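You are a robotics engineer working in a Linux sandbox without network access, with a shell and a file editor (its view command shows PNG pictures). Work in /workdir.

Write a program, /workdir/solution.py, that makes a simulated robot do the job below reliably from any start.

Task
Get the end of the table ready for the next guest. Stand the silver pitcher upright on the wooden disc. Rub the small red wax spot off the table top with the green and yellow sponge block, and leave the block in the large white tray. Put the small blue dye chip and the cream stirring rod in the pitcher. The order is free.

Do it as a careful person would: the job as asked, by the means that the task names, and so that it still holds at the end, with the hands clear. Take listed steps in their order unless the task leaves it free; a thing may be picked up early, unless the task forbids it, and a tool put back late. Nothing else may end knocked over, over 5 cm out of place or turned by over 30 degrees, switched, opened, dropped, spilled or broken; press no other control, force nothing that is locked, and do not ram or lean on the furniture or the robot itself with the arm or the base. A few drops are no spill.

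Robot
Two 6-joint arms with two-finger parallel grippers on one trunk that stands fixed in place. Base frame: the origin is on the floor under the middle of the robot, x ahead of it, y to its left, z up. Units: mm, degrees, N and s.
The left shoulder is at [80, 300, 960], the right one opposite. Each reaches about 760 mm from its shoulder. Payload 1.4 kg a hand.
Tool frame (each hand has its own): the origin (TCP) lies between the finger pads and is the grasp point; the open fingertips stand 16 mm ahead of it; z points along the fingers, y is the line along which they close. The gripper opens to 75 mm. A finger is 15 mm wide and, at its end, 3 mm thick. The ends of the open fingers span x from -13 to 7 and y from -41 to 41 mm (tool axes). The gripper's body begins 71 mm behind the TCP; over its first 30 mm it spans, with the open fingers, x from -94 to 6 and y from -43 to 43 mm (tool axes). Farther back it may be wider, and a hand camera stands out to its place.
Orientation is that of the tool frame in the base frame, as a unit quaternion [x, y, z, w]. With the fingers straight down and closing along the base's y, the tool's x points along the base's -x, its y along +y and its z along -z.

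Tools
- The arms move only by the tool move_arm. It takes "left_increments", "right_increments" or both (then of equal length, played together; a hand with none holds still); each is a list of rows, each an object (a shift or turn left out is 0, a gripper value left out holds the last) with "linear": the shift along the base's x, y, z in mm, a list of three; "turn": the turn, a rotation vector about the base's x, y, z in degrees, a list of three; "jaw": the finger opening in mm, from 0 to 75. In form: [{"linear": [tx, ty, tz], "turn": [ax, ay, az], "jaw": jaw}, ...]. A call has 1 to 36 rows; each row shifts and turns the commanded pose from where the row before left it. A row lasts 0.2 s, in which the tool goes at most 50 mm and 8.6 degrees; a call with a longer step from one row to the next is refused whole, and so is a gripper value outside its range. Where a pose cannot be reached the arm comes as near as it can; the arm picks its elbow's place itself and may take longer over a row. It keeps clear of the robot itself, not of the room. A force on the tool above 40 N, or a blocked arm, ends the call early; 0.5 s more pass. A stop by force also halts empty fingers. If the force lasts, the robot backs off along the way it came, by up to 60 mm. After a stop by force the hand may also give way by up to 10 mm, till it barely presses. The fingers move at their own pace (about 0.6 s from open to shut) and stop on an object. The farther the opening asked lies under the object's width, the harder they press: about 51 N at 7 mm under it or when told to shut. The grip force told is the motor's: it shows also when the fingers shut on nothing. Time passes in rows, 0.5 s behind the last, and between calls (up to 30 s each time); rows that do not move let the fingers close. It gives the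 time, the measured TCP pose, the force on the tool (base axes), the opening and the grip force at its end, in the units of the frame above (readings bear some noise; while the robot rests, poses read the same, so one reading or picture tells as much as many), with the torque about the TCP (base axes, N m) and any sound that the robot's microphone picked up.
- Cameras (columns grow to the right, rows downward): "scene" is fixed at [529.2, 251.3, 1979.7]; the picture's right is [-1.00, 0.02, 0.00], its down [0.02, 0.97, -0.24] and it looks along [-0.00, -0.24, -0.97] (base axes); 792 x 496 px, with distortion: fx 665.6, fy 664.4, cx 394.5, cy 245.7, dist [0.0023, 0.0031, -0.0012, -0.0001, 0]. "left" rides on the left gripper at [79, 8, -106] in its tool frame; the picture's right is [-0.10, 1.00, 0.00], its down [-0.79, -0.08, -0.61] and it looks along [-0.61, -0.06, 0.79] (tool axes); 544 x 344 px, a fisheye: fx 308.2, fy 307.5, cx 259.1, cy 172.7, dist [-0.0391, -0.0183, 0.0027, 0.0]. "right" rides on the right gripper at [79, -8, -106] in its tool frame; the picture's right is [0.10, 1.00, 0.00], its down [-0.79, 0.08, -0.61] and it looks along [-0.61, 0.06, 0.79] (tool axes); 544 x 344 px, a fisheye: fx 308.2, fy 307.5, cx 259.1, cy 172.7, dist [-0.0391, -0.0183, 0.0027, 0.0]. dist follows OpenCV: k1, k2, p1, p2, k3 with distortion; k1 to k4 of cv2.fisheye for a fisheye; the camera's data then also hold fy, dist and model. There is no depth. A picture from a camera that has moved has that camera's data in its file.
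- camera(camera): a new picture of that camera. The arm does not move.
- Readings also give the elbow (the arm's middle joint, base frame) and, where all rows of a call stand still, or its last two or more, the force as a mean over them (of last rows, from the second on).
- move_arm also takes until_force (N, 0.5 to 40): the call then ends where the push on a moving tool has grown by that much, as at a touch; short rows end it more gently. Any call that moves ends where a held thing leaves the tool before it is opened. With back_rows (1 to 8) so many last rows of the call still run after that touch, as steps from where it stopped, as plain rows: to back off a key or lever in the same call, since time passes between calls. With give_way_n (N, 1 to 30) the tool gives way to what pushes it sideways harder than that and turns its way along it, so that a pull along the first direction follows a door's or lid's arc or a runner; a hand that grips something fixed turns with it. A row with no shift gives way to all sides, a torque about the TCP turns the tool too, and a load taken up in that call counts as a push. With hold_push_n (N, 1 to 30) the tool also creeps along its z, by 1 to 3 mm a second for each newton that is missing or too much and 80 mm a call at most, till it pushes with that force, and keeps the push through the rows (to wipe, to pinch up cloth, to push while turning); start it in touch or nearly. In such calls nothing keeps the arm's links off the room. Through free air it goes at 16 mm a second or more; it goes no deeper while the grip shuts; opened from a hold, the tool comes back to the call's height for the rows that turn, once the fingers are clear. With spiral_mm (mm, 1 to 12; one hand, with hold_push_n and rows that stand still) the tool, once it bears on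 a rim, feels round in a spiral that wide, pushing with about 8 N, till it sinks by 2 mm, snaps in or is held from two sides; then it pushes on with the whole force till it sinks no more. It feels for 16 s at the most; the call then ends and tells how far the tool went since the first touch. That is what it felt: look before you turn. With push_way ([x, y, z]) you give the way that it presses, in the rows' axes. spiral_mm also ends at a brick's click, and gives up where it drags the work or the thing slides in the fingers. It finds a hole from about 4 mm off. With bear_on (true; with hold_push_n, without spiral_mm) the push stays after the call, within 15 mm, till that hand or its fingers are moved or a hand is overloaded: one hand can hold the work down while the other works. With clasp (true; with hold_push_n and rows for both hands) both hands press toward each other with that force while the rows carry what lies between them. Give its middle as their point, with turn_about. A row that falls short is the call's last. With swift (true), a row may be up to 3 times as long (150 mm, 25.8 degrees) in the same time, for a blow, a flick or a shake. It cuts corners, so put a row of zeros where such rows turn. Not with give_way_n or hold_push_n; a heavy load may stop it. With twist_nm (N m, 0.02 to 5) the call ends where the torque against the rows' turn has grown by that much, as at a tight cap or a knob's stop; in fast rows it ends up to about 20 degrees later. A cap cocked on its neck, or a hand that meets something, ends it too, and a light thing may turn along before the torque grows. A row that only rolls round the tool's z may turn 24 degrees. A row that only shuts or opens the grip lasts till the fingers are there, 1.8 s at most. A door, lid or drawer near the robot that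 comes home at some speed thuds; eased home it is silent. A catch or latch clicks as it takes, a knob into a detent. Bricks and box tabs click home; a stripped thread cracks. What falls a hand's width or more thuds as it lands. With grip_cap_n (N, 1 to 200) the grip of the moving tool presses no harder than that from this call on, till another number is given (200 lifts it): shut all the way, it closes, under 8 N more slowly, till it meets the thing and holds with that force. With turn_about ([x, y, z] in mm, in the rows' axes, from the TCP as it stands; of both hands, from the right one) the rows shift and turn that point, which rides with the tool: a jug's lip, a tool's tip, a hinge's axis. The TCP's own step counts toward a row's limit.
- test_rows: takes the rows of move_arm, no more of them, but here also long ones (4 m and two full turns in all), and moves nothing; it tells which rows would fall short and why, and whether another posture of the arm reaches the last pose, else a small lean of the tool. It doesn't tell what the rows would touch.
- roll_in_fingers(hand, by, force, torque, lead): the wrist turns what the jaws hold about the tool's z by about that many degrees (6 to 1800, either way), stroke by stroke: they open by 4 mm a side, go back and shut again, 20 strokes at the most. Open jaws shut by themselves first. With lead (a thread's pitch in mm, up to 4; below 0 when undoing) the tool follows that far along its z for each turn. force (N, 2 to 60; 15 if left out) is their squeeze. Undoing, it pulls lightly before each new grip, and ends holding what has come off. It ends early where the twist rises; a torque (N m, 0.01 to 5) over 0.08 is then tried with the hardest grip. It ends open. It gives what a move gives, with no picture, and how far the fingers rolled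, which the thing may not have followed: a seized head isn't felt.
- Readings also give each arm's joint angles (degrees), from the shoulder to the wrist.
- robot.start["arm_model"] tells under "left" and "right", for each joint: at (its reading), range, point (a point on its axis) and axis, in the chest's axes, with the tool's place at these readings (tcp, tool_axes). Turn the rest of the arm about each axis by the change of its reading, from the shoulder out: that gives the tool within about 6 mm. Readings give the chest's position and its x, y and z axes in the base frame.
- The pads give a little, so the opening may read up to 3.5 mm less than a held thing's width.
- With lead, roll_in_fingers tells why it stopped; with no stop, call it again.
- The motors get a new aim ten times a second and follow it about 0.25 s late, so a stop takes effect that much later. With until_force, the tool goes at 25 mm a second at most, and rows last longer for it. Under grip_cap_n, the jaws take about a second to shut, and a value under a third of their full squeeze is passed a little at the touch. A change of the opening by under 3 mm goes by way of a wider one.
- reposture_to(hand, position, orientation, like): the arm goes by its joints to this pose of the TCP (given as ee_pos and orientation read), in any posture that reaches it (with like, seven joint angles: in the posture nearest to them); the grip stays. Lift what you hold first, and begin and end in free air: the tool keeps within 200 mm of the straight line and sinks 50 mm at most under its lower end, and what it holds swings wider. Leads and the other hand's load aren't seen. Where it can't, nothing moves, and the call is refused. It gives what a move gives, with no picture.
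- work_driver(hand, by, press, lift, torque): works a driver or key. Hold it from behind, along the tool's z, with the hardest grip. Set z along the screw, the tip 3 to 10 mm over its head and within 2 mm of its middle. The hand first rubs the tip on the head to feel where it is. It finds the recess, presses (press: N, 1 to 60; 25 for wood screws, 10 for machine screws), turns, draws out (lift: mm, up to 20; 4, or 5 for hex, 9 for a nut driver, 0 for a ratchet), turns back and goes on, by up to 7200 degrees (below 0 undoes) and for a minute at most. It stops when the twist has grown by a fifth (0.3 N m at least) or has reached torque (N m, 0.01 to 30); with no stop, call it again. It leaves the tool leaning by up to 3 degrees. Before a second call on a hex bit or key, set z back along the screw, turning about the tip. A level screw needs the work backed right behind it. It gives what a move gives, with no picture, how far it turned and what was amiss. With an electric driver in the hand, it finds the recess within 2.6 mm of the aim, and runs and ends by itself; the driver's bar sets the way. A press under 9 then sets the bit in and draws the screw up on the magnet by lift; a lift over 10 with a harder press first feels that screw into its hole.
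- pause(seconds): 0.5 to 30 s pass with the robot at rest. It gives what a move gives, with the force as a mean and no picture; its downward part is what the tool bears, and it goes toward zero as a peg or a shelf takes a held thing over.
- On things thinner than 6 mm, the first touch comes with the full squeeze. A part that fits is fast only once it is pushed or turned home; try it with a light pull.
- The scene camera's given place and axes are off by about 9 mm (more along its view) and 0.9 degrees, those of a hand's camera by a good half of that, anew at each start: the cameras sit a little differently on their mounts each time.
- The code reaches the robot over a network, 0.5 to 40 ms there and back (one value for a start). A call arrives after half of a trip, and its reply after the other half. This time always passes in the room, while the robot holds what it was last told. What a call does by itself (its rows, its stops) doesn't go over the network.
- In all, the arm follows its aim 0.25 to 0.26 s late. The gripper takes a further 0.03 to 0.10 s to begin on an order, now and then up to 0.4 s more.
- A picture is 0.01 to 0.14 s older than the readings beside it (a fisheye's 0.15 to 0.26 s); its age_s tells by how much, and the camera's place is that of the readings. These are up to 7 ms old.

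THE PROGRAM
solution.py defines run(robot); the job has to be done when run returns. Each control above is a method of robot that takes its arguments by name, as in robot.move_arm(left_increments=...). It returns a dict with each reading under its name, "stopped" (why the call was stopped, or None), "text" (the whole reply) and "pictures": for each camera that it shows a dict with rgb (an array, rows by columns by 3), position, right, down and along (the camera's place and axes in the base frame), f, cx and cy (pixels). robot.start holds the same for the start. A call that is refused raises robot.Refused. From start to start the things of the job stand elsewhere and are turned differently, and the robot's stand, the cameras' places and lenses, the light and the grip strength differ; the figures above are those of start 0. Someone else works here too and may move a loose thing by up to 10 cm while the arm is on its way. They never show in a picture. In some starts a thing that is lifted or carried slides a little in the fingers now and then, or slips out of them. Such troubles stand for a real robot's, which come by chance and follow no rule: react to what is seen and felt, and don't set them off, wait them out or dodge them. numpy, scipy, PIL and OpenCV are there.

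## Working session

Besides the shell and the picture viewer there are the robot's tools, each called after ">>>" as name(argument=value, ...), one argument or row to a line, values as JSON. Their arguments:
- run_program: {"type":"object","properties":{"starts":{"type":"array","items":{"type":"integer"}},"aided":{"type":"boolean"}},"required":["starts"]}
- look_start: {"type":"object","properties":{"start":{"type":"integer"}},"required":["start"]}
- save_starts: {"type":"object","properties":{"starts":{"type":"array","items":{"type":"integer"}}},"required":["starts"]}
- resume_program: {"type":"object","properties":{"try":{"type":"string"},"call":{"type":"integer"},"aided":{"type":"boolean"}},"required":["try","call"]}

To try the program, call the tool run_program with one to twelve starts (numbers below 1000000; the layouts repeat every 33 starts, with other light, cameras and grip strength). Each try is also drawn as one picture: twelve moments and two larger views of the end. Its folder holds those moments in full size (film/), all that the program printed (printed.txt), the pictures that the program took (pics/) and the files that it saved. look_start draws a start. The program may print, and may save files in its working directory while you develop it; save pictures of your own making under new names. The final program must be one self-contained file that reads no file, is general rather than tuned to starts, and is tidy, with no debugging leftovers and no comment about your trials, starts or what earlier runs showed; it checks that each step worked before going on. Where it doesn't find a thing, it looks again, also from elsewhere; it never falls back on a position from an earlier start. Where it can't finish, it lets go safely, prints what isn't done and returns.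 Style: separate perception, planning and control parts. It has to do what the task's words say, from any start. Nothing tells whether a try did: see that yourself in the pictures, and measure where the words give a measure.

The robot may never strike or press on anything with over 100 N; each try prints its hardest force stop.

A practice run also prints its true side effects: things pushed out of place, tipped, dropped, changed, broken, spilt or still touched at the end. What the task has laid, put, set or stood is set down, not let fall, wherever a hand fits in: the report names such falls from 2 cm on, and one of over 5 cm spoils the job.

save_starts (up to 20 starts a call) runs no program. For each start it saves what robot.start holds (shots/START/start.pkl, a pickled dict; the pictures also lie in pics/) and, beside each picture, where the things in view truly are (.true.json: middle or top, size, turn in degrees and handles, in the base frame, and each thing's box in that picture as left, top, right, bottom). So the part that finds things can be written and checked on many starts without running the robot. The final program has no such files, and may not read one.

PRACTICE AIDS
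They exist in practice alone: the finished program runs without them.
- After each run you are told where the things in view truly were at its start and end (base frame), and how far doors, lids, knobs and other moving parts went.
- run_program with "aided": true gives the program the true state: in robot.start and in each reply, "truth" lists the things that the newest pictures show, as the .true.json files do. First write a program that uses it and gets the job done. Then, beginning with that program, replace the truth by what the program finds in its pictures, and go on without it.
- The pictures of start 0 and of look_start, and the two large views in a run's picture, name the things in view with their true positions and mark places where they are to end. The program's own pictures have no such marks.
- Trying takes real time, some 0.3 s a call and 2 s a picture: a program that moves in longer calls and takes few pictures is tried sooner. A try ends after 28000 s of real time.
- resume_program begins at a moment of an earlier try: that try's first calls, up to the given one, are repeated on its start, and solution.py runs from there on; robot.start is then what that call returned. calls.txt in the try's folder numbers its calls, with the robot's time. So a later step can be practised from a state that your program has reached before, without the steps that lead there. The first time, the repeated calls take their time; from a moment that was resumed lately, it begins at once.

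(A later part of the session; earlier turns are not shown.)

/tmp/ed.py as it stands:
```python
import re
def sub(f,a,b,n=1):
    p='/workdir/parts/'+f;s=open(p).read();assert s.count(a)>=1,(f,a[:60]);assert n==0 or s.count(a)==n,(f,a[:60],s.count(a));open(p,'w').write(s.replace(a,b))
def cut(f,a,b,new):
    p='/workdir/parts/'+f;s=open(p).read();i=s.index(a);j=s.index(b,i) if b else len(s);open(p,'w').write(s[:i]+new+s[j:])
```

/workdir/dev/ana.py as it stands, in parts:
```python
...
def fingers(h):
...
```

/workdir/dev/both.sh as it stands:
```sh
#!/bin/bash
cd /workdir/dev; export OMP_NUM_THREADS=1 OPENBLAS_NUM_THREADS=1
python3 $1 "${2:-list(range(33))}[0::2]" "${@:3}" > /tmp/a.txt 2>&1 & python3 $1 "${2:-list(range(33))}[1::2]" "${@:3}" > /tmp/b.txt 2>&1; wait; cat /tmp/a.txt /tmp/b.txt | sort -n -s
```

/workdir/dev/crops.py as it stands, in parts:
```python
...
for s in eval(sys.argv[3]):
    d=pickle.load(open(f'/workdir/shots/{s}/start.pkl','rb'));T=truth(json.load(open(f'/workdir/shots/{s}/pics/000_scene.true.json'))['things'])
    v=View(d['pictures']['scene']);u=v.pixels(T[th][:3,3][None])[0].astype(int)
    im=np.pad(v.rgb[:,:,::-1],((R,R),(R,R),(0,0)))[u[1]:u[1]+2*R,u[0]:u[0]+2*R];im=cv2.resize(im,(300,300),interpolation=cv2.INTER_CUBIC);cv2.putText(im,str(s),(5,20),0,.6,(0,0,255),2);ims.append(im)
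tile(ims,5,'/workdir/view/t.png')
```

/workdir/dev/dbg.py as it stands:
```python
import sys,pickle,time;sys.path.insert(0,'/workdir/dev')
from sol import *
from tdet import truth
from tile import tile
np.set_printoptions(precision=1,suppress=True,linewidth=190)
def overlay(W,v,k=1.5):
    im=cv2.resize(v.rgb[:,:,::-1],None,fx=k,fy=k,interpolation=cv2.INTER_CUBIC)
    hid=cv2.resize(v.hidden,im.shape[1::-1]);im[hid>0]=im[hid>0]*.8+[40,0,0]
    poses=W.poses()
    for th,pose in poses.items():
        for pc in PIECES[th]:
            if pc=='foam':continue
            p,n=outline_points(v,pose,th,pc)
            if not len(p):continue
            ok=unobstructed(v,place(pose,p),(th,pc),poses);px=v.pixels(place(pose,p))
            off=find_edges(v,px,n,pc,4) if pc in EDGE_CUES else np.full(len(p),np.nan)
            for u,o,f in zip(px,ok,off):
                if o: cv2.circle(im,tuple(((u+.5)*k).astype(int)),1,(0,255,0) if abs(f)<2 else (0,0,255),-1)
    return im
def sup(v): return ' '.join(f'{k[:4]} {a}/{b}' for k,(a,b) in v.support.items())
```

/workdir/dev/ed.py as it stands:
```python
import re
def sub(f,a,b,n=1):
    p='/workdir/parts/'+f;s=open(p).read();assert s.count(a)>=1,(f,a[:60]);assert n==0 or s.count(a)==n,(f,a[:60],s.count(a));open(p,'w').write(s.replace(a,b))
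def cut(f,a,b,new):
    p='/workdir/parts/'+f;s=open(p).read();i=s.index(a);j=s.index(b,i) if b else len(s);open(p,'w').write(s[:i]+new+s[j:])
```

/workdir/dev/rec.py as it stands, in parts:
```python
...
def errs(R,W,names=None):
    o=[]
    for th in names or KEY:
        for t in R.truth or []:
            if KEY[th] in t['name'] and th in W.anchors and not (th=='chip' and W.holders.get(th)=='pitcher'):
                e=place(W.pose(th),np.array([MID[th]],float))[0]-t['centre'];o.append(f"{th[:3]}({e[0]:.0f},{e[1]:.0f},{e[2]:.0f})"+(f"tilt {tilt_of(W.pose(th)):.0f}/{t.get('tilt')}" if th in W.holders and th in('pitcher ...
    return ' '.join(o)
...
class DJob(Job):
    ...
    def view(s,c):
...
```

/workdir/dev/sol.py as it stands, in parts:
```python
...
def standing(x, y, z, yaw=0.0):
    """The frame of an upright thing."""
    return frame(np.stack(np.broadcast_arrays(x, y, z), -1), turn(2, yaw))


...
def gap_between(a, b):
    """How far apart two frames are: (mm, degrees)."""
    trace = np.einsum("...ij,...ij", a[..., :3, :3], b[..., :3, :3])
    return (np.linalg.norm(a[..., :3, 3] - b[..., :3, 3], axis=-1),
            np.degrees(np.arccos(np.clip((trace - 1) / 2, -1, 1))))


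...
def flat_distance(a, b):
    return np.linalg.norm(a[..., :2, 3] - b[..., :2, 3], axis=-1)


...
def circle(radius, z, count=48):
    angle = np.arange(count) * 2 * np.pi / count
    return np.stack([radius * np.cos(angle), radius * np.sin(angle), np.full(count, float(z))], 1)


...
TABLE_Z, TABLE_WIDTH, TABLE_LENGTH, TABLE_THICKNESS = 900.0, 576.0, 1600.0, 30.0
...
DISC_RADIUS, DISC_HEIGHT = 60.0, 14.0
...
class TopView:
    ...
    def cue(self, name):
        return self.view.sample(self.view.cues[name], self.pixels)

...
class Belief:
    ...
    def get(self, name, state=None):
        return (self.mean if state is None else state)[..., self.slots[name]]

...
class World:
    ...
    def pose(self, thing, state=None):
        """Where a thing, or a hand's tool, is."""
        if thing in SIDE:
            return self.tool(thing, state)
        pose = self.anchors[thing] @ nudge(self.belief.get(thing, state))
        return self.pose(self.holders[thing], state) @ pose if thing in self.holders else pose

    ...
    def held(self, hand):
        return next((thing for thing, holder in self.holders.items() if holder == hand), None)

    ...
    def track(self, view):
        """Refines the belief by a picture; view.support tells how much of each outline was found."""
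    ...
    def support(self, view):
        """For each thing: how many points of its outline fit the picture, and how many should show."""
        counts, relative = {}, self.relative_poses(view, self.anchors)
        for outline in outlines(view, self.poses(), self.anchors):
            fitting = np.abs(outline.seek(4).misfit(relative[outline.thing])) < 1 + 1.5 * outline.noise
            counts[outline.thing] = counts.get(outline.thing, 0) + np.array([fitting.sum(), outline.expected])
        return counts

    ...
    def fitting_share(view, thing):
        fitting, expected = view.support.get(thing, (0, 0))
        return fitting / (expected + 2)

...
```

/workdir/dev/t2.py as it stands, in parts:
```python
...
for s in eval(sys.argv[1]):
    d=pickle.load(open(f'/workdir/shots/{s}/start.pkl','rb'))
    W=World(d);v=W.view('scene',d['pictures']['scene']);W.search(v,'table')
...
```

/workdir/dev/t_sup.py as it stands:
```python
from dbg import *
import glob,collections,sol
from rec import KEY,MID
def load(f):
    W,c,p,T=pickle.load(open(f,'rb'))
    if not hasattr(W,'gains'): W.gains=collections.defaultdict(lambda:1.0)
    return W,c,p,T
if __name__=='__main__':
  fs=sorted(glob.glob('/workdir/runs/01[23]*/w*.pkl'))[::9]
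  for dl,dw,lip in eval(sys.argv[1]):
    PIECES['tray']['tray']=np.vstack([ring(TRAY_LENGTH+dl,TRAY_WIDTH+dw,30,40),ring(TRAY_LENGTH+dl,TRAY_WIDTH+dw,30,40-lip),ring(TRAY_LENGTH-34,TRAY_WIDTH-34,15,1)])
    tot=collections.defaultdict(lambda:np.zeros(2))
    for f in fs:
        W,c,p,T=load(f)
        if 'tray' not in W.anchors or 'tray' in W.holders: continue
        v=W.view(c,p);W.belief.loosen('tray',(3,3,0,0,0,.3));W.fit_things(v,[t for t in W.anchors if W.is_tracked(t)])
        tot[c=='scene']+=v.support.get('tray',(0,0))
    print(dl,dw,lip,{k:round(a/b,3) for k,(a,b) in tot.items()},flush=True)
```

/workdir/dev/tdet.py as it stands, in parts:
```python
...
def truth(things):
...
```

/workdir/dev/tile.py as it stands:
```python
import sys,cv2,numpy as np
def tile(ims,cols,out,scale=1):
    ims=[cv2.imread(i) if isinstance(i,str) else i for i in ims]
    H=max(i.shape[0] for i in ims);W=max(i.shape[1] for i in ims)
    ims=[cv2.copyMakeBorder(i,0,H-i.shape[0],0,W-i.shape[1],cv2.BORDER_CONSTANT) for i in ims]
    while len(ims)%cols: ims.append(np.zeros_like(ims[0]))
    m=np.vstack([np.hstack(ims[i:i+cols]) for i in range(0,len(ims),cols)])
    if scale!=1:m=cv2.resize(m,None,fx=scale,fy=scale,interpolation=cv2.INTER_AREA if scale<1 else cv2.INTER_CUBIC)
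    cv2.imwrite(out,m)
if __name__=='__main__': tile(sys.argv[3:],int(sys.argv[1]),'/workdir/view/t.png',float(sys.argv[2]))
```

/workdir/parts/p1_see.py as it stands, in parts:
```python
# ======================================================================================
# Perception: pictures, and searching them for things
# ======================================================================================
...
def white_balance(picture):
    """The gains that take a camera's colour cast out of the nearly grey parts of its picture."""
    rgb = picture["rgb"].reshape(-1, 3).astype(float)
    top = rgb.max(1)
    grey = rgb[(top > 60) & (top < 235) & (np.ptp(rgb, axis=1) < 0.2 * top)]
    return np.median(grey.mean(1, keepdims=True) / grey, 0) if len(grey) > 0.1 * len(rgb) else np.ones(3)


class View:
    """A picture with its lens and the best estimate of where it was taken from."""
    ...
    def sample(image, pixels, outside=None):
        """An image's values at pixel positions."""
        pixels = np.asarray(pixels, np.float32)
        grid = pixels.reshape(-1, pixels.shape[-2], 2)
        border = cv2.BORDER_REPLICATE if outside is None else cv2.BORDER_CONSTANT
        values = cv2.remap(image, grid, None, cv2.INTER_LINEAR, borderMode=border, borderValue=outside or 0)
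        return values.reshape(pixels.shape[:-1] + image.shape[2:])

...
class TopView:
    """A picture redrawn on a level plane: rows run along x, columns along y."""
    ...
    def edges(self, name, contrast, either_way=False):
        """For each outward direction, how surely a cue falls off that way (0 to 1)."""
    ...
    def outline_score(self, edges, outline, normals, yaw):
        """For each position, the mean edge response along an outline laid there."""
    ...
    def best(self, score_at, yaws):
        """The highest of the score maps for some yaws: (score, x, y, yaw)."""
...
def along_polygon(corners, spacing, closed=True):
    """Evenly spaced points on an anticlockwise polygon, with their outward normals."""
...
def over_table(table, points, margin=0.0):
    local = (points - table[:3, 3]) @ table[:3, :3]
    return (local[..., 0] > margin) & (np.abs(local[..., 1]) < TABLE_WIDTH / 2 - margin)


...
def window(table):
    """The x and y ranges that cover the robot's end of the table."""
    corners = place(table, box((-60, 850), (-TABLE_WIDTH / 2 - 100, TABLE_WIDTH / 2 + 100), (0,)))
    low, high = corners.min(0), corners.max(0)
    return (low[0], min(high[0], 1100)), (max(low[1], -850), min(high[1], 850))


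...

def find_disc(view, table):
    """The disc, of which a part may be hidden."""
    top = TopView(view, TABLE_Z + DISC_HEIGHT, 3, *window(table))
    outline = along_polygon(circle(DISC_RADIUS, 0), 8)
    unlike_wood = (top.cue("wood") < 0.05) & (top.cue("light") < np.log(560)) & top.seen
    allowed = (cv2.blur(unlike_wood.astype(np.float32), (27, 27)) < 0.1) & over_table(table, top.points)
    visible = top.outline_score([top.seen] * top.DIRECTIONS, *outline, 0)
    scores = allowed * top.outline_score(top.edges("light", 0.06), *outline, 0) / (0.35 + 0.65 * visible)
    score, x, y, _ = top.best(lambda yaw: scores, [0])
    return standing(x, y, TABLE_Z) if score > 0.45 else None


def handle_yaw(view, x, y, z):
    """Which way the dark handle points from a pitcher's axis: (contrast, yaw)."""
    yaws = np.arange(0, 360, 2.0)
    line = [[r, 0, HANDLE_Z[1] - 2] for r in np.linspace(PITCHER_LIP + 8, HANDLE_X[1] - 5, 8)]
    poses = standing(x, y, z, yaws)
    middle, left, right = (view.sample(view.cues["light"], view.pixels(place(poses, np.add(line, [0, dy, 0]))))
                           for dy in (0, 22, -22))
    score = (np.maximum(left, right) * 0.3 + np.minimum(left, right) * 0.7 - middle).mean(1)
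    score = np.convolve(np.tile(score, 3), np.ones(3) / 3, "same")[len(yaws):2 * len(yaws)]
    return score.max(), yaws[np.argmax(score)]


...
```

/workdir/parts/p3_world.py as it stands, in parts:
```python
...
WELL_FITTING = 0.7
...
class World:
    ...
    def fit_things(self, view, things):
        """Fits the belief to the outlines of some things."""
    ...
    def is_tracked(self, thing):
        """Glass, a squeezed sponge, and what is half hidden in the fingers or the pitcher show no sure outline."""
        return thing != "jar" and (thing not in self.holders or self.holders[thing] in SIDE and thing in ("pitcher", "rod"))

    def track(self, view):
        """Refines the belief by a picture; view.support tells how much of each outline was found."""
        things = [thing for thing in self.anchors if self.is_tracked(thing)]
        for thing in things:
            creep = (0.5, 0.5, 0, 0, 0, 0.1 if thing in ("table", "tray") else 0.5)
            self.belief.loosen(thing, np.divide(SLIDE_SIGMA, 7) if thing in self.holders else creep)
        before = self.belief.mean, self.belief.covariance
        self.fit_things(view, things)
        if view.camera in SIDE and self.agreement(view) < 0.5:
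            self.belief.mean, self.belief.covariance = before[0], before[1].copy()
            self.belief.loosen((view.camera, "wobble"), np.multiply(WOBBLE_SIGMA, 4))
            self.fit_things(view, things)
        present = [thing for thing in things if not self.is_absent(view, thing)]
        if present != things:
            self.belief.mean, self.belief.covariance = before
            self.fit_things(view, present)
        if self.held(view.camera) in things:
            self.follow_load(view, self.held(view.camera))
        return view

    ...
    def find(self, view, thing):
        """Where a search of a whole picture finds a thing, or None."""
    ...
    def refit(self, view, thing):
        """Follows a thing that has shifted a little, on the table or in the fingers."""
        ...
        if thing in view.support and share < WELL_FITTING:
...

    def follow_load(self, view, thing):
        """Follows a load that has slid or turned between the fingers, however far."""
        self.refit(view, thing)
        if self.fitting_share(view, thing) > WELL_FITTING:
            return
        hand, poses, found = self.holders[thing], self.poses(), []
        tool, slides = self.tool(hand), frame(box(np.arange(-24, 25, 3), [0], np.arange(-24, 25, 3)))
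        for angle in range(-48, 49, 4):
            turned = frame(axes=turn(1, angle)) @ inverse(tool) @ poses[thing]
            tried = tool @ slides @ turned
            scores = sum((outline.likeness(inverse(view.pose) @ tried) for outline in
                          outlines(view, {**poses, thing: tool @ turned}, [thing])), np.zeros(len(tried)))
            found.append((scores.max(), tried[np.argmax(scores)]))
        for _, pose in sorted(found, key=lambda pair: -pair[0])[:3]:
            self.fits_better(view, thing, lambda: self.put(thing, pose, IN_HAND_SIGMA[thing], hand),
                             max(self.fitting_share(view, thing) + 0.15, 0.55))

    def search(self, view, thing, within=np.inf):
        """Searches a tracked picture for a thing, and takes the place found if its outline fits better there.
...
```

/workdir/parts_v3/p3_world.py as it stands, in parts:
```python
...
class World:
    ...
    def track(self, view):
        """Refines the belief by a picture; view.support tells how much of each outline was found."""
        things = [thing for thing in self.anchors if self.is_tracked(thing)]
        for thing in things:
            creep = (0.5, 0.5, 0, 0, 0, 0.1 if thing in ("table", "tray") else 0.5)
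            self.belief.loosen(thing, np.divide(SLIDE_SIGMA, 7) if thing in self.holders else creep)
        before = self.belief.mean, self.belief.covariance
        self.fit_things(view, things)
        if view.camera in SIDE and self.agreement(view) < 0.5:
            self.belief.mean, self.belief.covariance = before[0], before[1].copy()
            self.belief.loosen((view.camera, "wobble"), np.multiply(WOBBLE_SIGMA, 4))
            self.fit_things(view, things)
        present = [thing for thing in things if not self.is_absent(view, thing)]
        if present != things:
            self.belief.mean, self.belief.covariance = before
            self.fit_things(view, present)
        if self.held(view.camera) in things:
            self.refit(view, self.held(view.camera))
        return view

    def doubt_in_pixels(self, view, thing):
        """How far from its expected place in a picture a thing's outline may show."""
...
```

```bash
cd /workdir/dev; cat > t_load.py <<'E'
from t_sup import *
from rec import errs
class R: pass
fs=[f for f in sorted(glob.glob('/workdir/runs/01[23]*/w*.pkl'))]
fs=[fs[i] for i in eval(sys.argv[1].replace('ALL','list(range(%d))'%len(fs)))]
for f in fs:
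    W,c,p,T=load(f);th=W.held(c)
    if th not in('pitcher','rod'): continue
    W2=copy.deepcopy(W);W2.follow_load=W2.refit;v2=W2.track(W2.view(c,p))
    if W2.fitting_share(v2,th)>.7: continue
    t=time.time();v=W.track(W.view(c,p));t=time.time()-t;R.truth=T
    print(f[14:],th,v2.support.get(th),'->',v.support.get(th),np.round(gap_between(W.pose(th),W2.pose(th))),'%.1fs'%t,errs(R,W2,[th]),errs(R,W,[th]),flush=True)
E
time bash both.sh t_load.py ALL
```

```text
012_start0/w041.pkl pitcher [47 79] -> [61 73] [8. 3.] 3.0s pit(-11,4,-7)tilt 10/13 pit(-17,4,-3)tilt 12/13
012_start0/w043.pkl pitcher [50 79] -> [64 74] [8. 3.] 2.3s pit(-9,-0,-7)tilt 10/14 pit(-16,-1,-3)tilt 12/14
012_start0/w045.pkl pitcher [50 70] -> [50 70] [0. 0.] 2.0s pit(-16,-2,-2)tilt 5/5 pit(-16,-2,-2)tilt 5/5
012_start0/w051.pkl rod [13 23] -> [15 19] [25. 10.] 1.8s rod(-10,0,-1) rod(-34,-2,-4)
012_start0/w053.pkl rod [14 20] -> [14 20] [0. 0.] 1.8s rod(-11,1,-2) rod(-11,1,-2)
012_start1/w009.pkl pitcher [45 65] -> [45 65] [0. 0.] 2.7s pit(0,6,-4)tilt 10/11 pit(0,6,-4)tilt 10/11
012_start1/w025.pkl rod [6 9] -> [6 9] [0. 0.] 1.6s rod(3,2,1) rod(3,2,1)
012_start2/w045.pkl pitcher [46 66] -> [46 66] [0. 0.] 2.6s pit(15,0,-2)tilt 2/3 pit(15,0,-2)tilt 2/3
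012_start2/w055.pkl rod [23 38] -> [23 38] [0. 0.] 2.0s rod(19,1,-4) rod(19,1,-4)
012_start4/w043.pkl pitcher [51 95] -> [51 95] [0. 0.] 3.3s pit(-7,0,-4)tilt 2/2 pit(-7,0,-4)tilt 2/2
012_start5/w010.pkl pitcher [42 63] -> [42 63] [0. 0.] 2.8s pit(-0,11,-6)tilt 7/9 pit(-0,11,-6)tilt 7/9
012_start5/w034.pkl rod [25 40] -> [25 40] [0. 0.] 1.7s rod(2,7,-4) rod(2,7,-4)
012_start5/w036.pkl rod [24 41] -> [24 41] [0. 0.] 1.4s rod(5,11,-2) rod(5,11,-2)
012_start7/w009.pkl pitcher [37 66] -> [37 66] [0. 0.] 1.7s pit(-16,-0,13)tilt 12/1 pit(-16,-0,13)tilt 12/1
012_start7/w023.pkl pitcher [57 86] -> [71 78] [9. 4.] 1.7s pit(-7,2,0)tilt 1/1 pit(-10,4,3)tilt 3/1
012_start7/w031.pkl rod [25 36] -> [25 36] [0. 0.] 1.7s rod(-10,4,-1) rod(-10,4,-1)
012_start7/w045.pkl pitcher [33 46] -> [33 46] [0. 0.] 1.8s pit(-11,-4,-1)tilt 1/1 pit(-11,-4,-1)tilt 1/1
012_start0/w026.pkl pitcher [41 66] -> [41 66] [0. 0.] 2.6s pit(-13,1,-2)tilt 2/1 pit(-13,1,-2)tilt 2/1
012_start0/w040.pkl pitcher [39 79] -> [62 67] [15.  7.] 2.6s pit(-10,-0,-19)tilt 4/7 pit(-15,4,-8)tilt 9/7
012_start4/w018.pkl pitcher [51 71] -> [51 71] [0. 0.] 2.7s pit(-1,1,-3)tilt 1/2 pit(-1,1,-3)tilt 1/2
012_start4/w032.pkl rod [20 38] -> [20 38] [0. 0.] 1.9s rod(-5,1,4) rod(-5,1,4)
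012_start4/w034.pkl rod [24 36] -> [30 36] [7. 5.] 1.6s rod(-8,1,7) rod(-5,1,1)
012_start5/w009.pkl pitcher [44 64] -> [44 64] [0. 0.] 2.3s pit(1,12,-4)tilt 11/12 pit(1,12,-4)tilt 11/12
012_start5/w033.pkl rod [28 42] -> [28 42] [0. 0.] 1.5s rod(2,4,-3) rod(2,4,-3)
012_start7/w010.pkl pitcher [40 66] -> [58 71] [27. 13.] 2.3s pit(-11,3,17)tilt 2/10 pit(-9,5,-3)tilt 11/10
012_start7/w034.pkl rod [13 37] -> [13 37] [0. 0.] 1.7s rod(-12,2,0) rod(-12,2,0)
012_start7/w046.pkl pitcher [33 46] -> [33 46] [0. 0.] 2.1s pit(-11,-4,-1)tilt 0/1 pit(-11,-4,-1)tilt 0/1
013_start10246/w047.pkl rod [26 36] -> [26 36] [0. 0.] 1.7s rod(-2,7,0) rod(-2,7,0)
013_start10246/w061.pkl pitcher [27 54] -> [27 54] [0. 0.] 2.8s pit(-6,5,1)tilt 8/8 pit(-6,5,1)tilt 8/8
013_start1030/w056.pkl rod [13 18] -> [13 18] [0. 0.] 1.6s rod(-7,-2,-1) rod(-7,-2,-1)
013_start1030/w058.pkl rod [13 18] -> [13 18] [0. 0.] 1.5s rod(-6,-3,-2) rod(-6,-3,-2)
013_start11272/w062.pkl rod [3 4] -> [3 4] [0. 0.] 1.6s rod(-10,1,1) rod(-10,1,1)
013_start2060/w061.pkl rod [16 23] -> [16 23] [0. 0.] 1.8s rod(-7,-3,-1) rod(-7,-3,-1)
013_start3084/w115.pkl rod [14 18] -> [14 18] [0. 0.] 1.2s rod(-5,-3,1) rod(-5,-3,1)
013_start3084/w117.pkl rod [14 18] -> [14 18] [0. 0.] 1.2s rod(-5,-2,-1) rod(-5,-2,-1)
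013_start5133/w027.pkl pitcher [36 50] -> [36 50] [0. 0.] 2.6s pit(-6,-7,-4)tilt 12/13 pit(-6,-7,-4)tilt 12/13
013_start6166/w055.pkl rod [15 22] -> [15 22] [0. 0.] 2.1s rod(-14,-1,1) rod(-14,-1,1)
013_start6166/w071.pkl pitcher [60 88] -> [60 88] [0. 0.] 2.3s pit(-13,1,1)tilt 1/2 pit(-13,1,1)tilt 1/2
013_start6166/w079.pkl pitcher [14 86] -> [66 94] [71. 22.] 2.5s pit(9,9,51)tilt 2/26 pit(-12,-1,5)tilt 20/26
013_start6166/w081.pkl pitcher [19 87] -> [74 90] [84. 29.] 2.5s pit(8,8,54)tilt 3/26 pit(-15,-3,-1)tilt 26/26
013_start6166/w083.pkl pitcher [21 89] -> [21 89] [0. 0.] 3.1s pit(-3,16,50)tilt 6/22 pit(-3,16,50)tilt 6/22
013_start10246/w048.pkl rod [12 33] -> [12 33] [0. 0.] 1.9s rod(-1,6,-2) rod(-1,6,-2)
013_start10246/w050.pkl rod [23 34] -> [23 34] [0. 0.] 1.6s rod(1,4,-4) rod(1,4,-4)
013_start1030/w021.pkl pitcher [50 77] -> [50 77] [0. 0.] 2.3s pit(-12,-2,5)tilt 1/3 pit(-12,-2,5)tilt 1/3
013_start11272/w063.pkl rod [4 4] -> [4 4] [0. 0.] 2.1s rod(-15,6,-4) rod(-15,6,-4)
013_start11272/w065.pkl rod [1 3] -> [6 8] [42. 16.] 2.2s rod(-17,4,2) rod(-24,-35,14)
013_start12297/w035.pkl rod [11 18] -> [11 18] [0. 0.] 1.8s rod(-10,1,-2) rod(-10,1,-2)
013_start12297/w037.pkl rod [11 19] -> [11 19] [0. 0.] 1.4s rod(-6,-1,1) rod(-6,-1,1)
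013_start2060/w062.pkl rod [14 25] -> [14 25] [0. 0.] 1.8s rod(-9,-5,-1) rod(-9,-5,-1)
013_start2060/w064.pkl rod [17 24] -> [17 24] [0. 0.] 1.4s rod(-7,-4,-4) rod(-7,-4,-4)
013_start2060/w072.pkl pitcher [51 75] -> [51 75] [0. 0.] 2.0s pit(-11,-4,-1)tilt 1/1 pit(-11,-4,-1)tilt 1/1
013_start6166/w056.pkl rod [14 22] -> [14 22] [0. 0.] 1.5s rod(-14,0,1) rod(-14,0,1)
013_start6166/w058.pkl rod [10 21] -> [10 21] [0. 0.] 1.5s rod(-14,-2,-1) rod(-14,-2,-1)
013_start7192/w068.pkl rod [ 5 10] -> [11 16] [53. 29.] 1.3s rod(-2,2,-1) rod(39,20,-32)
013_start7192/w070.pkl rod [ 5 11] -> [ 5 11] [0. 0.] 1.4s rod(-1,1,2) rod(-1,1,2)
real	2m9.910s
user	3m41.589s
sys	0m1.645s
```

```bash
cd /workdir/dev; cat > /tmp/e3.py <<'E'
import sys; sys.path.insert(0,'/workdir/dev')
from ed import *
sub('p3_world.py','''            self.follow_load(view, self.held(view.camera))
''','''            self.refit(view, self.held(view.camera))
        if self.held(view.camera) == "pitcher" and self.fitting_share(view, "pitcher") < WELL_FITTING:
            self.search_hand(view, "pitcher")
''')
sub('p3_world.py','''    def follow_load(self, view, thing):
        """Follows a load that has slid or turned between the fingers, however far."""
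        self.refit(view, thing)
        if self.fitting_share(view, thing) > WELL_FITTING:
            return
''','''    def search_hand(self, view, thing):
        """Finds a load anew that has slid or turned far between the fingers."""
''')
E
python3 /tmp/e3.py; python3 build.py; cat > t_disc.py <<'E'
from t_sup import *
fs=[f for f in sorted(glob.glob('/workdir/runs/01[23]*/w*.pkl'))]
fs=[fs[i] for i in eval(sys.argv[1].replace('ALL','list(range(%d))'%len(fs)))]
n=collections.Counter()
for f in fs:
    W,c,p,T=load(f)
    if not {'disc','pitcher'}<=set(W.anchors): continue
    cov=flat_distance(W.pose('pitcher'),W.pose('disc'))<60
    if not cov and int(f[-7:-4])%5: continue
    v=W.view(c,p);W.fit_things(v,[t for t in W.anchors if W.is_tracked(t)]);found=W.find(v,'disc');e=v.support.get('disc',(0,0))
    k=(c=='scene',bool(cov),'none' if found is None else 'ok' if flat_distance(found,W.pose('disc'))<15 else 'else');n[k]+=1
    if k[2]=='else':
        b=W.pose('disc');r=W.search(v,'disc');print(f[14:],c,'cov',cov,e,'found %.0f off'%flat_distance(found,b),'moved %.0f'%flat_distance(b,W.pose('disc')),v.support.get('disc'),flush=True)
    if k[2]=='none' and e[1]>25 and c=='scene': print(f[14:],'missed',e)
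print(sorted(n.items()))
E
time bash both.sh t_disc.py ALL
```

```text
[((False, False, 'else'), 6), ((False, False, 'none'), 13), ((False, False, 'ok'), 38), ((False, True, 'else'), 35), ((False, True, 'none'), 36), ((False, True, 'ok'), 4), ((True, False, 'else'), 6), ((True, False, 'ok'), 27), ((True, True, 'else'), 56), ((True, True, 'none'), 6), ((True, True, 'ok'), 23)]
[((False, False, 'else'), 14), ((False, False, 'none'), 11), ((False, False, 'ok'), 29), ((False, True, 'else'), 33), ((False, True, 'none'), 41), ((False, True, 'ok'), 3), ((True, False, 'else'), 5), ((True, False, 'ok'), 32), ((True, True, 'else'), 50), ((True, True, 'none'), 10), ((True, True, 'ok'), 23)]
012_start0/w015.pkl right cov True (0, 0) found 444 off moved 0 None
012_start0/w017.pkl right cov True [0 3] found 218 off moved 0 [0 3]
012_start0/w019.pkl scene cov True (0, 0) found 19 off moved 15 [10 10]
012_start0/w021.pkl scene cov True (0, 0) found 19 off moved 15 [9 9]
012_start0/w025.pkl left cov False [ 3 15] found 395 off moved 0 [ 3 15]
012_start0/w035.pkl scene cov False [11 37] found 270 off moved 268 [15 15]
012_start0/w045.pkl left cov True [11 24] found 352 off moved 370 [10 11]
012_start0/w047.pkl scene cov True (0, 0) found 18 off moved 16 [12 12]
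012_start0/w049.pkl left cov True (0, 0) found 25 off moved 26 [11 12]
012_start1/w037.pkl right cov True (0, 0) found 29 off moved 33 [10 11]
012_start1/w039.pkl right cov True (0, 0) found 351 off moved 0 None
012_start1/w041.pkl scene cov True (0, 0) found 501 off moved 0 None
012_start2/w035.pkl left cov False [5 5] found 340 off moved 0 [5 5]
012_start5/w012.pkl left cov True (0, 0) found 229 off moved 0 None
012_start5/w014.pkl scene cov True (0, 0) found 17 off moved 13 [8 8]
012_start5/w016.pkl right cov True (0, 0) found 200 off moved 201 [14 18]
012_start5/w018.pkl right cov True [0 3] found 132 off moved 0 [0 3]
012_start5/w022.pkl scene cov True (0, 0) found 18 off moved 14 [8 9]
012_start5/w024.pkl left cov True (0, 0) found 255 off moved 0 None
012_start5/w030.pkl scene cov True (0, 0) found 17 off moved 14 [9 9]
012_start5/w038.pkl left cov True (0, 0) found 212 off moved 0 None
012_start7/w025.pkl left cov True (0, 0) found 233 off moved 0 None
012_start7/w027.pkl scene cov True (0, 0) found 466 off moved 0 None
012_start7/w029.pkl scene cov True (0, 0) found 468 off moved 0 None
012_start7/w033.pkl scene cov True (0, 0) found 468 off moved 0 None
012_start7/w035.pkl scene cov True (0, 0) found 468 off moved 0 None
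012_start7/w037.pkl scene cov True (0, 0) found 468 off moved 0 None
012_start7/w039.pkl right cov True (0, 0) found 472 off moved 0 None
012_start7/w041.pkl right cov True (0, 0) found 293 off moved 0 None
012_start7/w049.pkl scene cov True [ 0 12] found 162 off moved 158 [36 36]
012_start7/w055.pkl right cov True (0, 0) found 368 off moved 0 None
012_start7/w057.pkl scene cov True [11 11] found 470 off moved 0 [11 11]
012_start7/w059.pkl right cov True [2 3] found 290 off moved 0 [2 3]
012_start7/w061.pkl scene cov True [11 11] found 469 off moved 0 [11 11]
012_start0/w014.pkl scene cov True (0, 0) found 19 off moved 17 [11 11]
012_start0/w022.pkl scene cov True (0, 0) found 18 off moved 16 [9 9]
012_start0/w030.pkl left cov False [15 36] found 32 off moved 0 [15 36]
012_start0/w040.pkl left cov False [ 0 25] found 232 off moved 228 [34 38]
012_start0/w046.pkl scene cov True (0, 0) found 202 off moved 0 None
012_start0/w048.pkl left cov True (0, 0) found 21 off moved 22 [12 12]
012_start0/w050.pkl left cov True (0, 0) found 23 off moved 25 [15 16]
012_start0/w052.pkl scene cov True (0, 0) found 204 off moved 0 None
012_start0/w054.pkl scene cov True (0, 0) found 204 off moved 0 None
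012_start1/w036.pkl scene cov True (0, 0) found 337 off moved 0 None
012_start1/w038.pkl right cov True (0, 0) found 318 off moved 0 None
012_start1/w040.pkl right cov True [1 3] found 326 off moved 0 [1 3]
012_start1/w042.pkl right cov True (0, 0) found 370 off moved 0 None
012_start4/w040.pkl left cov False (0, 0) found 253 off moved 0 None
012_start5/w015.pkl right cov True (0, 0) found 354 off moved 0 None
012_start5/w017.pkl right cov True [1 3] found 263 off moved 0 [1 3]
012_start5/w019.pkl scene cov True (0, 0) found 17 off moved 14 [9 9]
012_start5/w021.pkl scene cov True (0, 0) found 17 off moved 14 [9 9]
012_start5/w023.pkl left cov True (0, 0) found 260 off moved 0 None
012_start5/w039.pkl scene cov True (0, 0) found 17 off moved 14 [9 9]
012_start7/w020.pkl left cov False (0, 0) found 252 off moved 253 [11 14]
012_start7/w026.pkl scene cov True [ 7 11] found 466 off moved 0 [ 7 11]
012_start7/w040.pkl right cov True (0, 0) found 267 off moved 0 None
012_start7/w042.pkl scene cov True (0, 0) found 160 off moved 0 None
012_start7/w048.pkl left cov True (0, 0) found 153 off moved 155 [23 24]
012_start7/w056.pkl right cov True (0, 0) found 400 off moved 0 None
012_start7/w058.pkl right cov True [3 4] found 309 off moved 0 [3 4]
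012_start7/w060.pkl right cov True [2 7] found 313 off moved 0 [2 7]
012_start7/w064.pkl scene cov True [11 11] found 469 off moved 0 [11 11]
013_start1030/w064.pkl right cov True (0, 0) found 396 off moved 0 None
013_start1030/w068.pkl scene cov True (0, 0) found 411 off moved 0 None
013_start1030/w076.pkl right cov True (0, 0) found 286 off moved 0 None
013_start1030/w078.pkl right cov True (0, 0) found 317 off moved 0 None
013_start1030/w080.pkl scene cov True [7 7] found 52 off moved 0 [7 7]
013_start11272/w058.pkl left cov True (0, 0) found 136 off moved 0 None
013_start11272/w068.pkl left cov True [ 7 16] found 171 off moved 0 [ 7 16]
013_start11272/w080.pkl right cov True [ 5 15] found 96 off moved 95 [ 9 13]
013_start12297/w062.pkl scene cov True (0, 0) found 23 off moved 23 [11 11]
013_start12297/w064.pkl scene cov True (0, 0) found 23 off moved 22 [11 11]
013_start12297/w066.pkl scene cov True (0, 0) found 23 off moved 22 [11 11]
013_start2060/w045.pkl left cov False (0, 0) found 293 off moved 0 None
013_start2060/w075.pkl right cov True [ 5 17] found 23 off moved 15 [ 8 17]
013_start2060/w093.pkl scene cov True [ 9 11] found 376 off moved 0 [ 9 11]
013_start3084/w045.pkl scene cov False [35 38] found 360 off moved 0 [35 38]
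013_start3084/w065.pkl scene cov False [36 38] found 360 off moved 0 [36 38]
013_start3084/w075.pkl scene cov False [36 38] found 360 off moved 0 [36 38]
013_start3084/w095.pkl scene cov False [36 38] found 360 off moved 0 [36 38]
013_start3084/w105.pkl scene cov False [35 38] found 360 off moved 0 [35 38]
013_start4109/w075.pkl scene cov True (0, 0) found 19 off moved 21 [8 8]
013_start4109/w077.pkl scene cov True (0, 0) found 21 off moved 22 [9 9]
013_start4109/w079.pkl scene cov True (0, 0) found 21 off moved 22 [9 9]
013_start4109/w083.pkl right cov True (0, 0) found 279 off moved 0 None
013_start4109/w085.pkl scene cov True (0, 0) found 21 off moved 22 [9 9]
013_start4109/w087.pkl scene cov True (0, 0) found 24 off moved 22 [10 10]
013_start4109/w089.pkl scene cov True (0, 0) found 25 off moved 23 [8 8]
013_start4109/w093.pkl right cov True (0, 0) found 276 off moved 0 None
013_start4109/w095.pkl scene cov True (0, 0) found 25 off moved 23 [8 8]
013_start4109/w097.pkl scene cov True (0, 0) found 24 off moved 22 [10 10]
013_start4109/w099.pkl scene cov True (0, 0) found 22 off moved 22 [9 9]
013_start4109/w103.pkl right cov True (0, 0) found 280 off moved 0 None
013_start4109/w105.pkl scene cov True (0, 0) found 25 off moved 23 [8 8]
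013_start4109/w107.pkl scene cov True (0, 0) found 22 off moved 22 [9 9]
013_start4109/w109.pkl scene cov True (0, 0) found 20 off moved 22 [9 9]
013_start4109/w113.pkl right cov True (0, 0) found 274 off moved 0 None
013_start4109/w115.pkl scene cov True (0, 0) found 22 off moved 22 [9 9]
013_start4109/w117.pkl scene cov True (0, 0) found 22 off moved 22 [9 9]
013_start4109/w119.pkl scene cov True (0, 0) found 22 off moved 22 [9 9]
013_start4109/w123.pkl right cov True (0, 0) found 277 off moved 0 None
013_start4109/w125.pkl scene cov True (0, 0) found 22 off moved 22 [9 9]
013_start4109/w127.pkl scene cov True (0, 0) found 22 off moved 22 [9 9]
013_start4109/w129.pkl scene cov True (0, 0) found 22 off moved 22 [9 9]
013_start4109/w133.pkl right cov True (0, 0) found 232 off moved 0 None
013_start4109/w135.pkl scene cov True (0, 0) found 23 off moved 22 [9 9]
013_start4109/w137.pkl scene cov True (0, 0) found 20 off moved 22 [9 9]
013_start4109/w139.pkl scene cov True (0, 0) found 20 off moved 22 [9 9]
013_start4109/w143.pkl right cov True (0, 0) found 234 off moved 0 None
013_start4109/w145.pkl scene cov True (0, 0) found 21 off moved 22 [9 9]
013_start4109/w147.pkl scene cov True (0, 0) found 21 off moved 22 [9 9]
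013_start4109/w149.pkl scene cov True (0, 0) found 21 off moved 22 [9 9]
013_start4109/w153.pkl right cov True (0, 0) found 233 off moved 0 None
013_start4109/w155.pkl scene cov True (0, 0) found 22 off moved 21 [9 9]
013_start4109/w159.pkl scene cov True (0, 0) found 22 off moved 21 [9 9]
013_start4109/w163.pkl right cov True (0, 0) found 232 off moved 0 None
013_start4109/w165.pkl scene cov True (0, 0) found 22 off moved 21 [8 8]
013_start4109/w167.pkl scene cov True (0, 0) found 22 off moved 21 [8 8]
013_start4109/w169.pkl scene cov True (0, 0) found 22 off moved 22 [9 9]
013_start5133/w025.pkl right cov False [6 7] found 392 off moved 0 [6 7]
013_start6166/w085.pkl scene cov True (0, 0) found 127 off moved 123 [14 14]
013_start6166/w087.pkl scene cov True (0, 0) found 127 off moved 124 [14 14]
013_start6166/w089.pkl scene cov True (0, 0) found 127 off moved 124 [14 14]
013_start7192/w063.pkl left cov True (0, 0) found 23 off moved 24 [13 16]
013_start7192/w065.pkl left cov True (0, 0) found 19 off moved 26 [12 15]
013_start7192/w067.pkl left cov True (0, 0) found 39 off moved 0 None
013_start7192/w069.pkl scene cov True (0, 0) found 523 off moved 0 None
013_start7192/w071.pkl scene cov True (0, 0) found 545 off moved 0 None
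013_start7192/w073.pkl scene cov True (0, 0) found 545 off moved 0 None
013_start9220/w025.pkl right cov False (0, 0) found 227 off moved 0 None
013_start9220/w035.pkl right cov False [14 29] found 272 off moved 0 [14 29]
013_start1030/w025.pkl right cov False (0, 0) found 367 off moved 0 None
013_start1030/w035.pkl left cov False (0, 0) found 247 off moved 0 None
013_start1030/w045.pkl right cov False (0, 0) found 319 off moved 0 None
013_start1030/w049.pkl scene cov True [7 7] found 228 off moved 0 [7 7]
013_start1030/w053.pkl left cov True (0, 0) found 16 off moved 18 [15 18]
013_start1030/w055.pkl left cov True (0, 0) found 16 off moved 19 [16 22]
013_start1030/w067.pkl right cov True (0, 0) found 310 off moved 0 None
013_start1030/w069.pkl right cov True (0, 0) found 302 off moved 0 None
013_start1030/w071.pkl right cov True (0, 0) found 334 off moved 0 None
013_start11272/w063.pkl left cov True (0, 0) found 22 off moved 26 [14 19]
013_start12297/w065.pkl right cov True (0, 0) found 361 off moved 0 None
013_start12297/w067.pkl scene cov True (0, 0) found 22 off moved 23 [11 11]
013_start2060/w040.pkl left cov False [7 7] found 221 off moved 0 [7 7]
013_start2060/w070.pkl right cov False (0, 0) found 365 off moved 0 None
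013_start2060/w094.pkl scene cov True (0, 0) found 376 off moved 0 None
013_start3084/w050.pkl scene cov False [36 38] found 360 off moved 0 [36 38]
013_start3084/w060.pkl scene cov False [35 38] found 359 off moved 0 [35 38]
013_start3084/w080.pkl scene cov False [35 38] found 360 off moved 0 [35 38]
013_start3084/w090.pkl scene cov False [35 38] found 360 off moved 0 [35 38]
013_start3084/w120.pkl scene cov False [36 38] found 360 off moved 0 [36 38]
013_start4109/w020.pkl right cov False (0, 0) found 276 off moved 0 None
013_start4109/w040.pkl right cov False (0, 0) found 241 off moved 0 None
013_start4109/w070.pkl left cov False (0, 0) found 164 off moved 0 None
013_start4109/w074.pkl scene cov True (0, 0) found 356 off moved 0 None
013_start4109/w076.pkl right cov True (0, 0) found 473 off moved 0 None
013_start4109/w078.pkl right cov True (0, 0) found 487 off moved 0 None
013_start4109/w080.pkl scene cov True (0, 0) found 21 off moved 22 [9 9]
013_start4109/w082.pkl scene cov True (0, 0) found 23 off moved 22 [10 10]
013_start4109/w084.pkl scene cov True (0, 0) found 23 off moved 22 [10 10]
013_start4109/w088.pkl right cov True (0, 0) found 279 off moved 0 None
013_start4109/w090.pkl scene cov True (0, 0) found 24 off moved 22 [10 10]
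013_start4109/w092.pkl scene cov True (0, 0) found 24 off moved 22 [10 10]
013_start4109/w094.pkl scene cov True (0, 0) found 24 off moved 22 [10 10]
013_start4109/w098.pkl right cov True (0, 0) found 277 off moved 0 None
013_start4109/w100.pkl scene cov True (0, 0) found 25 off moved 23 [8 8]
013_start4109/w102.pkl scene cov True (0, 0) found 22 off moved 22 [9 9]
013_start4109/w104.pkl scene cov True (0, 0) found 22 off moved 22 [9 9]
013_start4109/w108.pkl right cov True (0, 0) found 277 off moved 0 None
013_start4109/w110.pkl scene cov True (0, 0) found 25 off moved 23 [8 8]
013_start4109/w112.pkl scene cov True (0, 0) found 22 off moved 22 [9 9]
013_start4109/w114.pkl scene cov True (0, 0) found 22 off moved 22 [9 9]
013_start4109/w118.pkl right cov True (0, 0) found 277 off moved 0 None
013_start4109/w120.pkl scene cov True (0, 0) found 22 off moved 22 [9 9]
013_start4109/w122.pkl scene cov True (0, 0) found 22 off moved 22 [9 9]
013_start4109/w124.pkl scene cov True (0, 0) found 22 off moved 22 [9 9]
013_start4109/w128.pkl right cov True (0, 0) found 225 off moved 0 None
013_start4109/w130.pkl scene cov True (0, 0) found 20 off moved 22 [9 9]
013_start4109/w132.pkl scene cov True (0, 0) found 20 off moved 22 [9 9]
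013_start4109/w134.pkl scene cov True (0, 0) found 20 off moved 22 [9 9]
013_start4109/w138.pkl right cov True (0, 0) found 235 off moved 0 None
013_start4109/w140.pkl scene cov True (0, 0) found 23 off moved 22 [9 9]
013_start4109/w142.pkl scene cov True (0, 0) found 23 off moved 22 [9 9]
013_start4109/w144.pkl scene cov True (0, 0) found 23 off moved 22 [9 9]
013_start4109/w148.pkl right cov True (0, 0) found 235 off moved 0 None
013_start4109/w150.pkl scene cov True (0, 0) found 26 off moved 23 [7 7]
013_start4109/w152.pkl scene cov True (0, 0) found 22 off moved 21 [8 8]
013_start4109/w154.pkl scene cov True (0, 0) found 26 off moved 23 [7 7]
013_start4109/w158.pkl right cov True (0, 0) found 231 off moved 0 None
013_start4109/w160.pkl scene cov True (0, 0) found 22 off moved 22 [9 9]
013_start4109/w162.pkl scene cov True (0, 0) found 22 off moved 22 [9 9]
013_start4109/w164.pkl scene cov True (0, 0) found 22 off moved 22 [9 9]
013_start4109/w168.pkl right cov True (0, 0) found 233 off moved 0 None
013_start4109/w170.pkl scene cov True (0, 0) found 23 off moved 21 [8 8]
013_start5133/w020.pkl right cov False (0, 0) found 374 off moved 0 None
013_start6166/w070.pkl scene cov True (0, 0) found 287 off moved 0 None
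013_start6166/w084.pkl scene cov True (0, 0) found 82 off moved 81 [16 16]
013_start6166/w088.pkl right cov True (0, 0) found 231 off moved 230 [ 9 10]
013_start6166/w090.pkl scene cov True (0, 0) found 126 off moved 123 [14 14]
013_start7192/w062.pkl scene cov True (0, 0) found 545 off moved 0 None
013_start7192/w064.pkl scene cov True (0, 0) found 545 off moved 0 None
013_start7192/w066.pkl scene cov True (0, 0) found 545 off moved 0 None
013_start7192/w072.pkl left cov True (0, 0) found 444 off moved 0 None
013_start9220/w030.pkl right cov False [5 5] found 328 off moved 0 [5 5]
real	3m20.743s
user	5m55.465s
sys	0m4.490s
```

```bash
cd /workdir/dev; cat > /tmp/q3.py <<'E'
import sys; sys.path.insert(0,'/workdir/dev')
from dbg import *
import json
R=[];ims=[]
for s in list(range(200,299)):
    d=pickle.load(open(f'/workdir/shots/{s}/start.pkl','rb'));T=truth(json.load(open(f'/workdir/shots/{s}/pics/000_scene.true.json'))['things'])
    if 'disc' not in T: continue
    p=d['pictures']['scene'];v=View(p,white_balance(p));c=T['disc'][:3,3]
    top=TopView(v,914,3,(c[0]-200,c[0]+200),(c[1]-200,c[1]+200));r=np.linalg.norm(top.points[...,:2]-c[:2],axis=-1)
    L,Wd,Rd=top.cue('light'),top.cue('wood'),top.cue('red');tab=(r>90)&(Wd>.08);ins=r<35
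    R.append([s,np.median(L[ins]),np.median(L[ins])-np.median(L[tab]),np.median(L[ins])-np.percentile(L[tab],85),np.median(Wd[ins]),np.median(Wd[ins])-np.median(Wd[tab]),np.median(Rd[ins])-np.median(Rd[tab])])
    ims.append((R[-1][3],s,v.sample(v.rgb,top.pixels)[:133,:133,::-1]))
R=np.array(R);np.set_printoptions(precision=3)
print(np.percentile(R[:,1:],[0,3,10,50,90,100],axis=0));print(R[np.argsort(R[:,3])[:6]])
ims.sort(key=lambda a:a[0]);sel=ims[:6]+ims[20::15][:5]+[i for i in ims if i[1]==252]
cv2.imwrite('/workdir/view/t.png',np.vstack([np.hstack([cv2.putText(cv2.resize(i[2],(220,220)),str(i[1]),(3,15),0,.5,(0,255,255)) for i in sel[k:k+6]]) for k in (0,6)]))
E
python3 /tmp/q3.py
```

```text
[[ 5.934  0.065 -0.044  0.046 -0.101 -0.053]
 [ 6.083  0.115  0.007  0.08  -0.068 -0.041]
 [ 6.165  0.128  0.037  0.096 -0.047 -0.023]
 [ 6.229  0.164  0.111  0.105 -0.039 -0.015]
 [ 6.308  0.183  0.138  0.112 -0.029 -0.009]
 [ 6.38   0.203  0.157  0.116 -0.009 -0.004]]
[[220.      6.212   0.109  -0.044   0.114  -0.014  -0.008]
 [276.      6.067   0.126  -0.006   0.112  -0.031  -0.009]
 [292.      6.29    0.117  -0.001   0.111  -0.019  -0.008]
 [226.      6.305   0.115   0.008   0.104  -0.03   -0.016]
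 [267.      6.167   0.147   0.02    0.107  -0.03   -0.012]
 [200.      6.252   0.137   0.028   0.112  -0.031  -0.014]]
```

View /workdir/view/t.png

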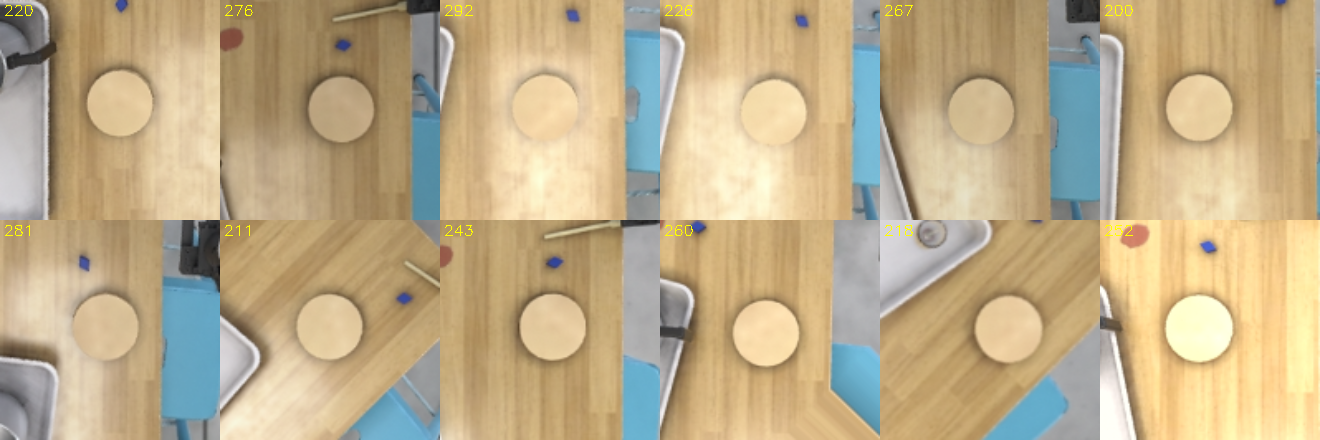

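```bash
cd /workdir/dev; cat > /tmp/e4.py <<'E'
import sys; sys.path.insert(0,'/workdir/dev')
from ed import *
cut('p1_see.py','def find_disc','def handle_yaw','''def find_disc(view, table):
    """A round of wood that is paler than the table; nearly half of it may be hidden."""
    top = TopView(view, TABLE_Z + DISC_HEIGHT, 3, *window(table))
    outline = along_polygon(circle(DISC_RADIUS, 0), 8)
    wood, light, over = top.cue("wood"), top.cue("light"), over_table(table, top.points)
    if not (over & top.seen & (wood > 0.05)).any():
        return None
    unlike = top.seen & ((wood < 0.025) | (light < np.median(light[over & top.seen & (wood > 0.05)]) + 0.02))
    visible = top.outline_score([top.seen] * top.DIRECTIONS, *outline, 0)
    allowed = (cv2.blur(unlike.astype(np.float32), (27, 27)) < 0.25 * visible) & over & (visible > 0.5)
    scores = allowed * top.outline_score(top.edges("light", 0.06), *outline, 0) / (0.5 + 0.5 * visible)
    score, x, y, _ = top.best(lambda yaw: scores, [0])
    return standing(x, y, TABLE_Z) if score > 0.45 else None


''')
E
python3 /tmp/e4.py; python3 build.py; cat > t_disc.py <<'E'
from t_sup import *
fs=[f for f in sorted(glob.glob('/workdir/runs/01[23]*/w*.pkl')) if not('4109' in f and int(f[-7:-4])>85)]
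fs=[fs[i] for i in eval(sys.argv[1].replace('ALL','list(range(%d))'%len(fs)))]
n=collections.Counter()
for f in fs:
    W,c,p,T=load(f)
    if not {'disc','pitcher'}<=set(W.anchors): continue
    cov=flat_distance(W.pose('pitcher'),W.pose('disc'))<60
    if not cov and int(f[-7:-4])%3: continue
    v=W.view(c,p);W.fit_things(v,[t for t in W.anchors if W.is_tracked(t)]);found=W.find(v,'disc');e=v.support.get('disc',(0,0))
    k=(c=='scene',bool(cov),'none' if found is None else 'ok' if flat_distance(found,W.pose('disc'))<15 else 'else');n[k]+=1
    if k[2]=='else':
        b=W.pose('disc');r=W.search(v,'disc');t=[x['centre'] for x in T or [] if 'lid' in x['name']]
        if flat_distance(b,W.pose('disc'))>1: print(f[14:],c,cov,e,'moved %.0f'%flat_distance(b,W.pose('disc')),v.support.get('disc'),t and np.round(W.pose('disc')[:2,3]-t[0][:2]),flush=True)
    if k[2]=='none' and e[0]>25: print(f[14:],c,'missed',e)
print(sorted(n.items()))
E
time bash both.sh t_disc.py ALL | cut -c1-330 | head -50
```

```text
[((False, False, 'else'), 5), ((False, False, 'none'), 35), ((False, False, 'ok'), 32), ((False, True, 'else'), 4), ((False, True, 'none'), 56), ((True, False, 'none'), 1), ((True, False, 'ok'), 80), ((True, True, 'else'), 9), ((True, True, 'none'), 48)]
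[((False, False, 'else'), 3), ((False, False, 'none'), 38), ((False, False, 'ok'), 32), ((False, True, 'else'), 6), ((False, True, 'none'), 52), ((True, False, 'else'), 1), ((True, False, 'ok'), 80), ((True, True, 'else'), 12), ((True, True, 'none'), 48)]
012_start7/w049.pkl scene True [ 0 12] moved 158 [36 36] [-10.   0.]
012_start0/w042.pkl scene False [ 4 12] moved 221 [37 37] [-13.  -0.]
012_start7/w048.pkl left True (0, 0) moved 155 [23 24] [-15.   0.]
013_start6166/w084.pkl scene True (0, 0) moved 81 [16 16] [-14.  -2.]
013_start1030/w055.pkl left True (0, 0) moved 19 [16 22] [-19.  13.]
013_start11272/w063.pkl left True (0, 0) moved 26 [14 19] [-36.  18.]
013_start7192/w063.pkl left True (0, 0) moved 24 [13 16] [-21.  16.]
013_start7192/w065.pkl left True (0, 0) moved 26 [12 15] [-23.  16.]
real	2m52.367s
user	5m25.575s
sys	0m3.728s
```

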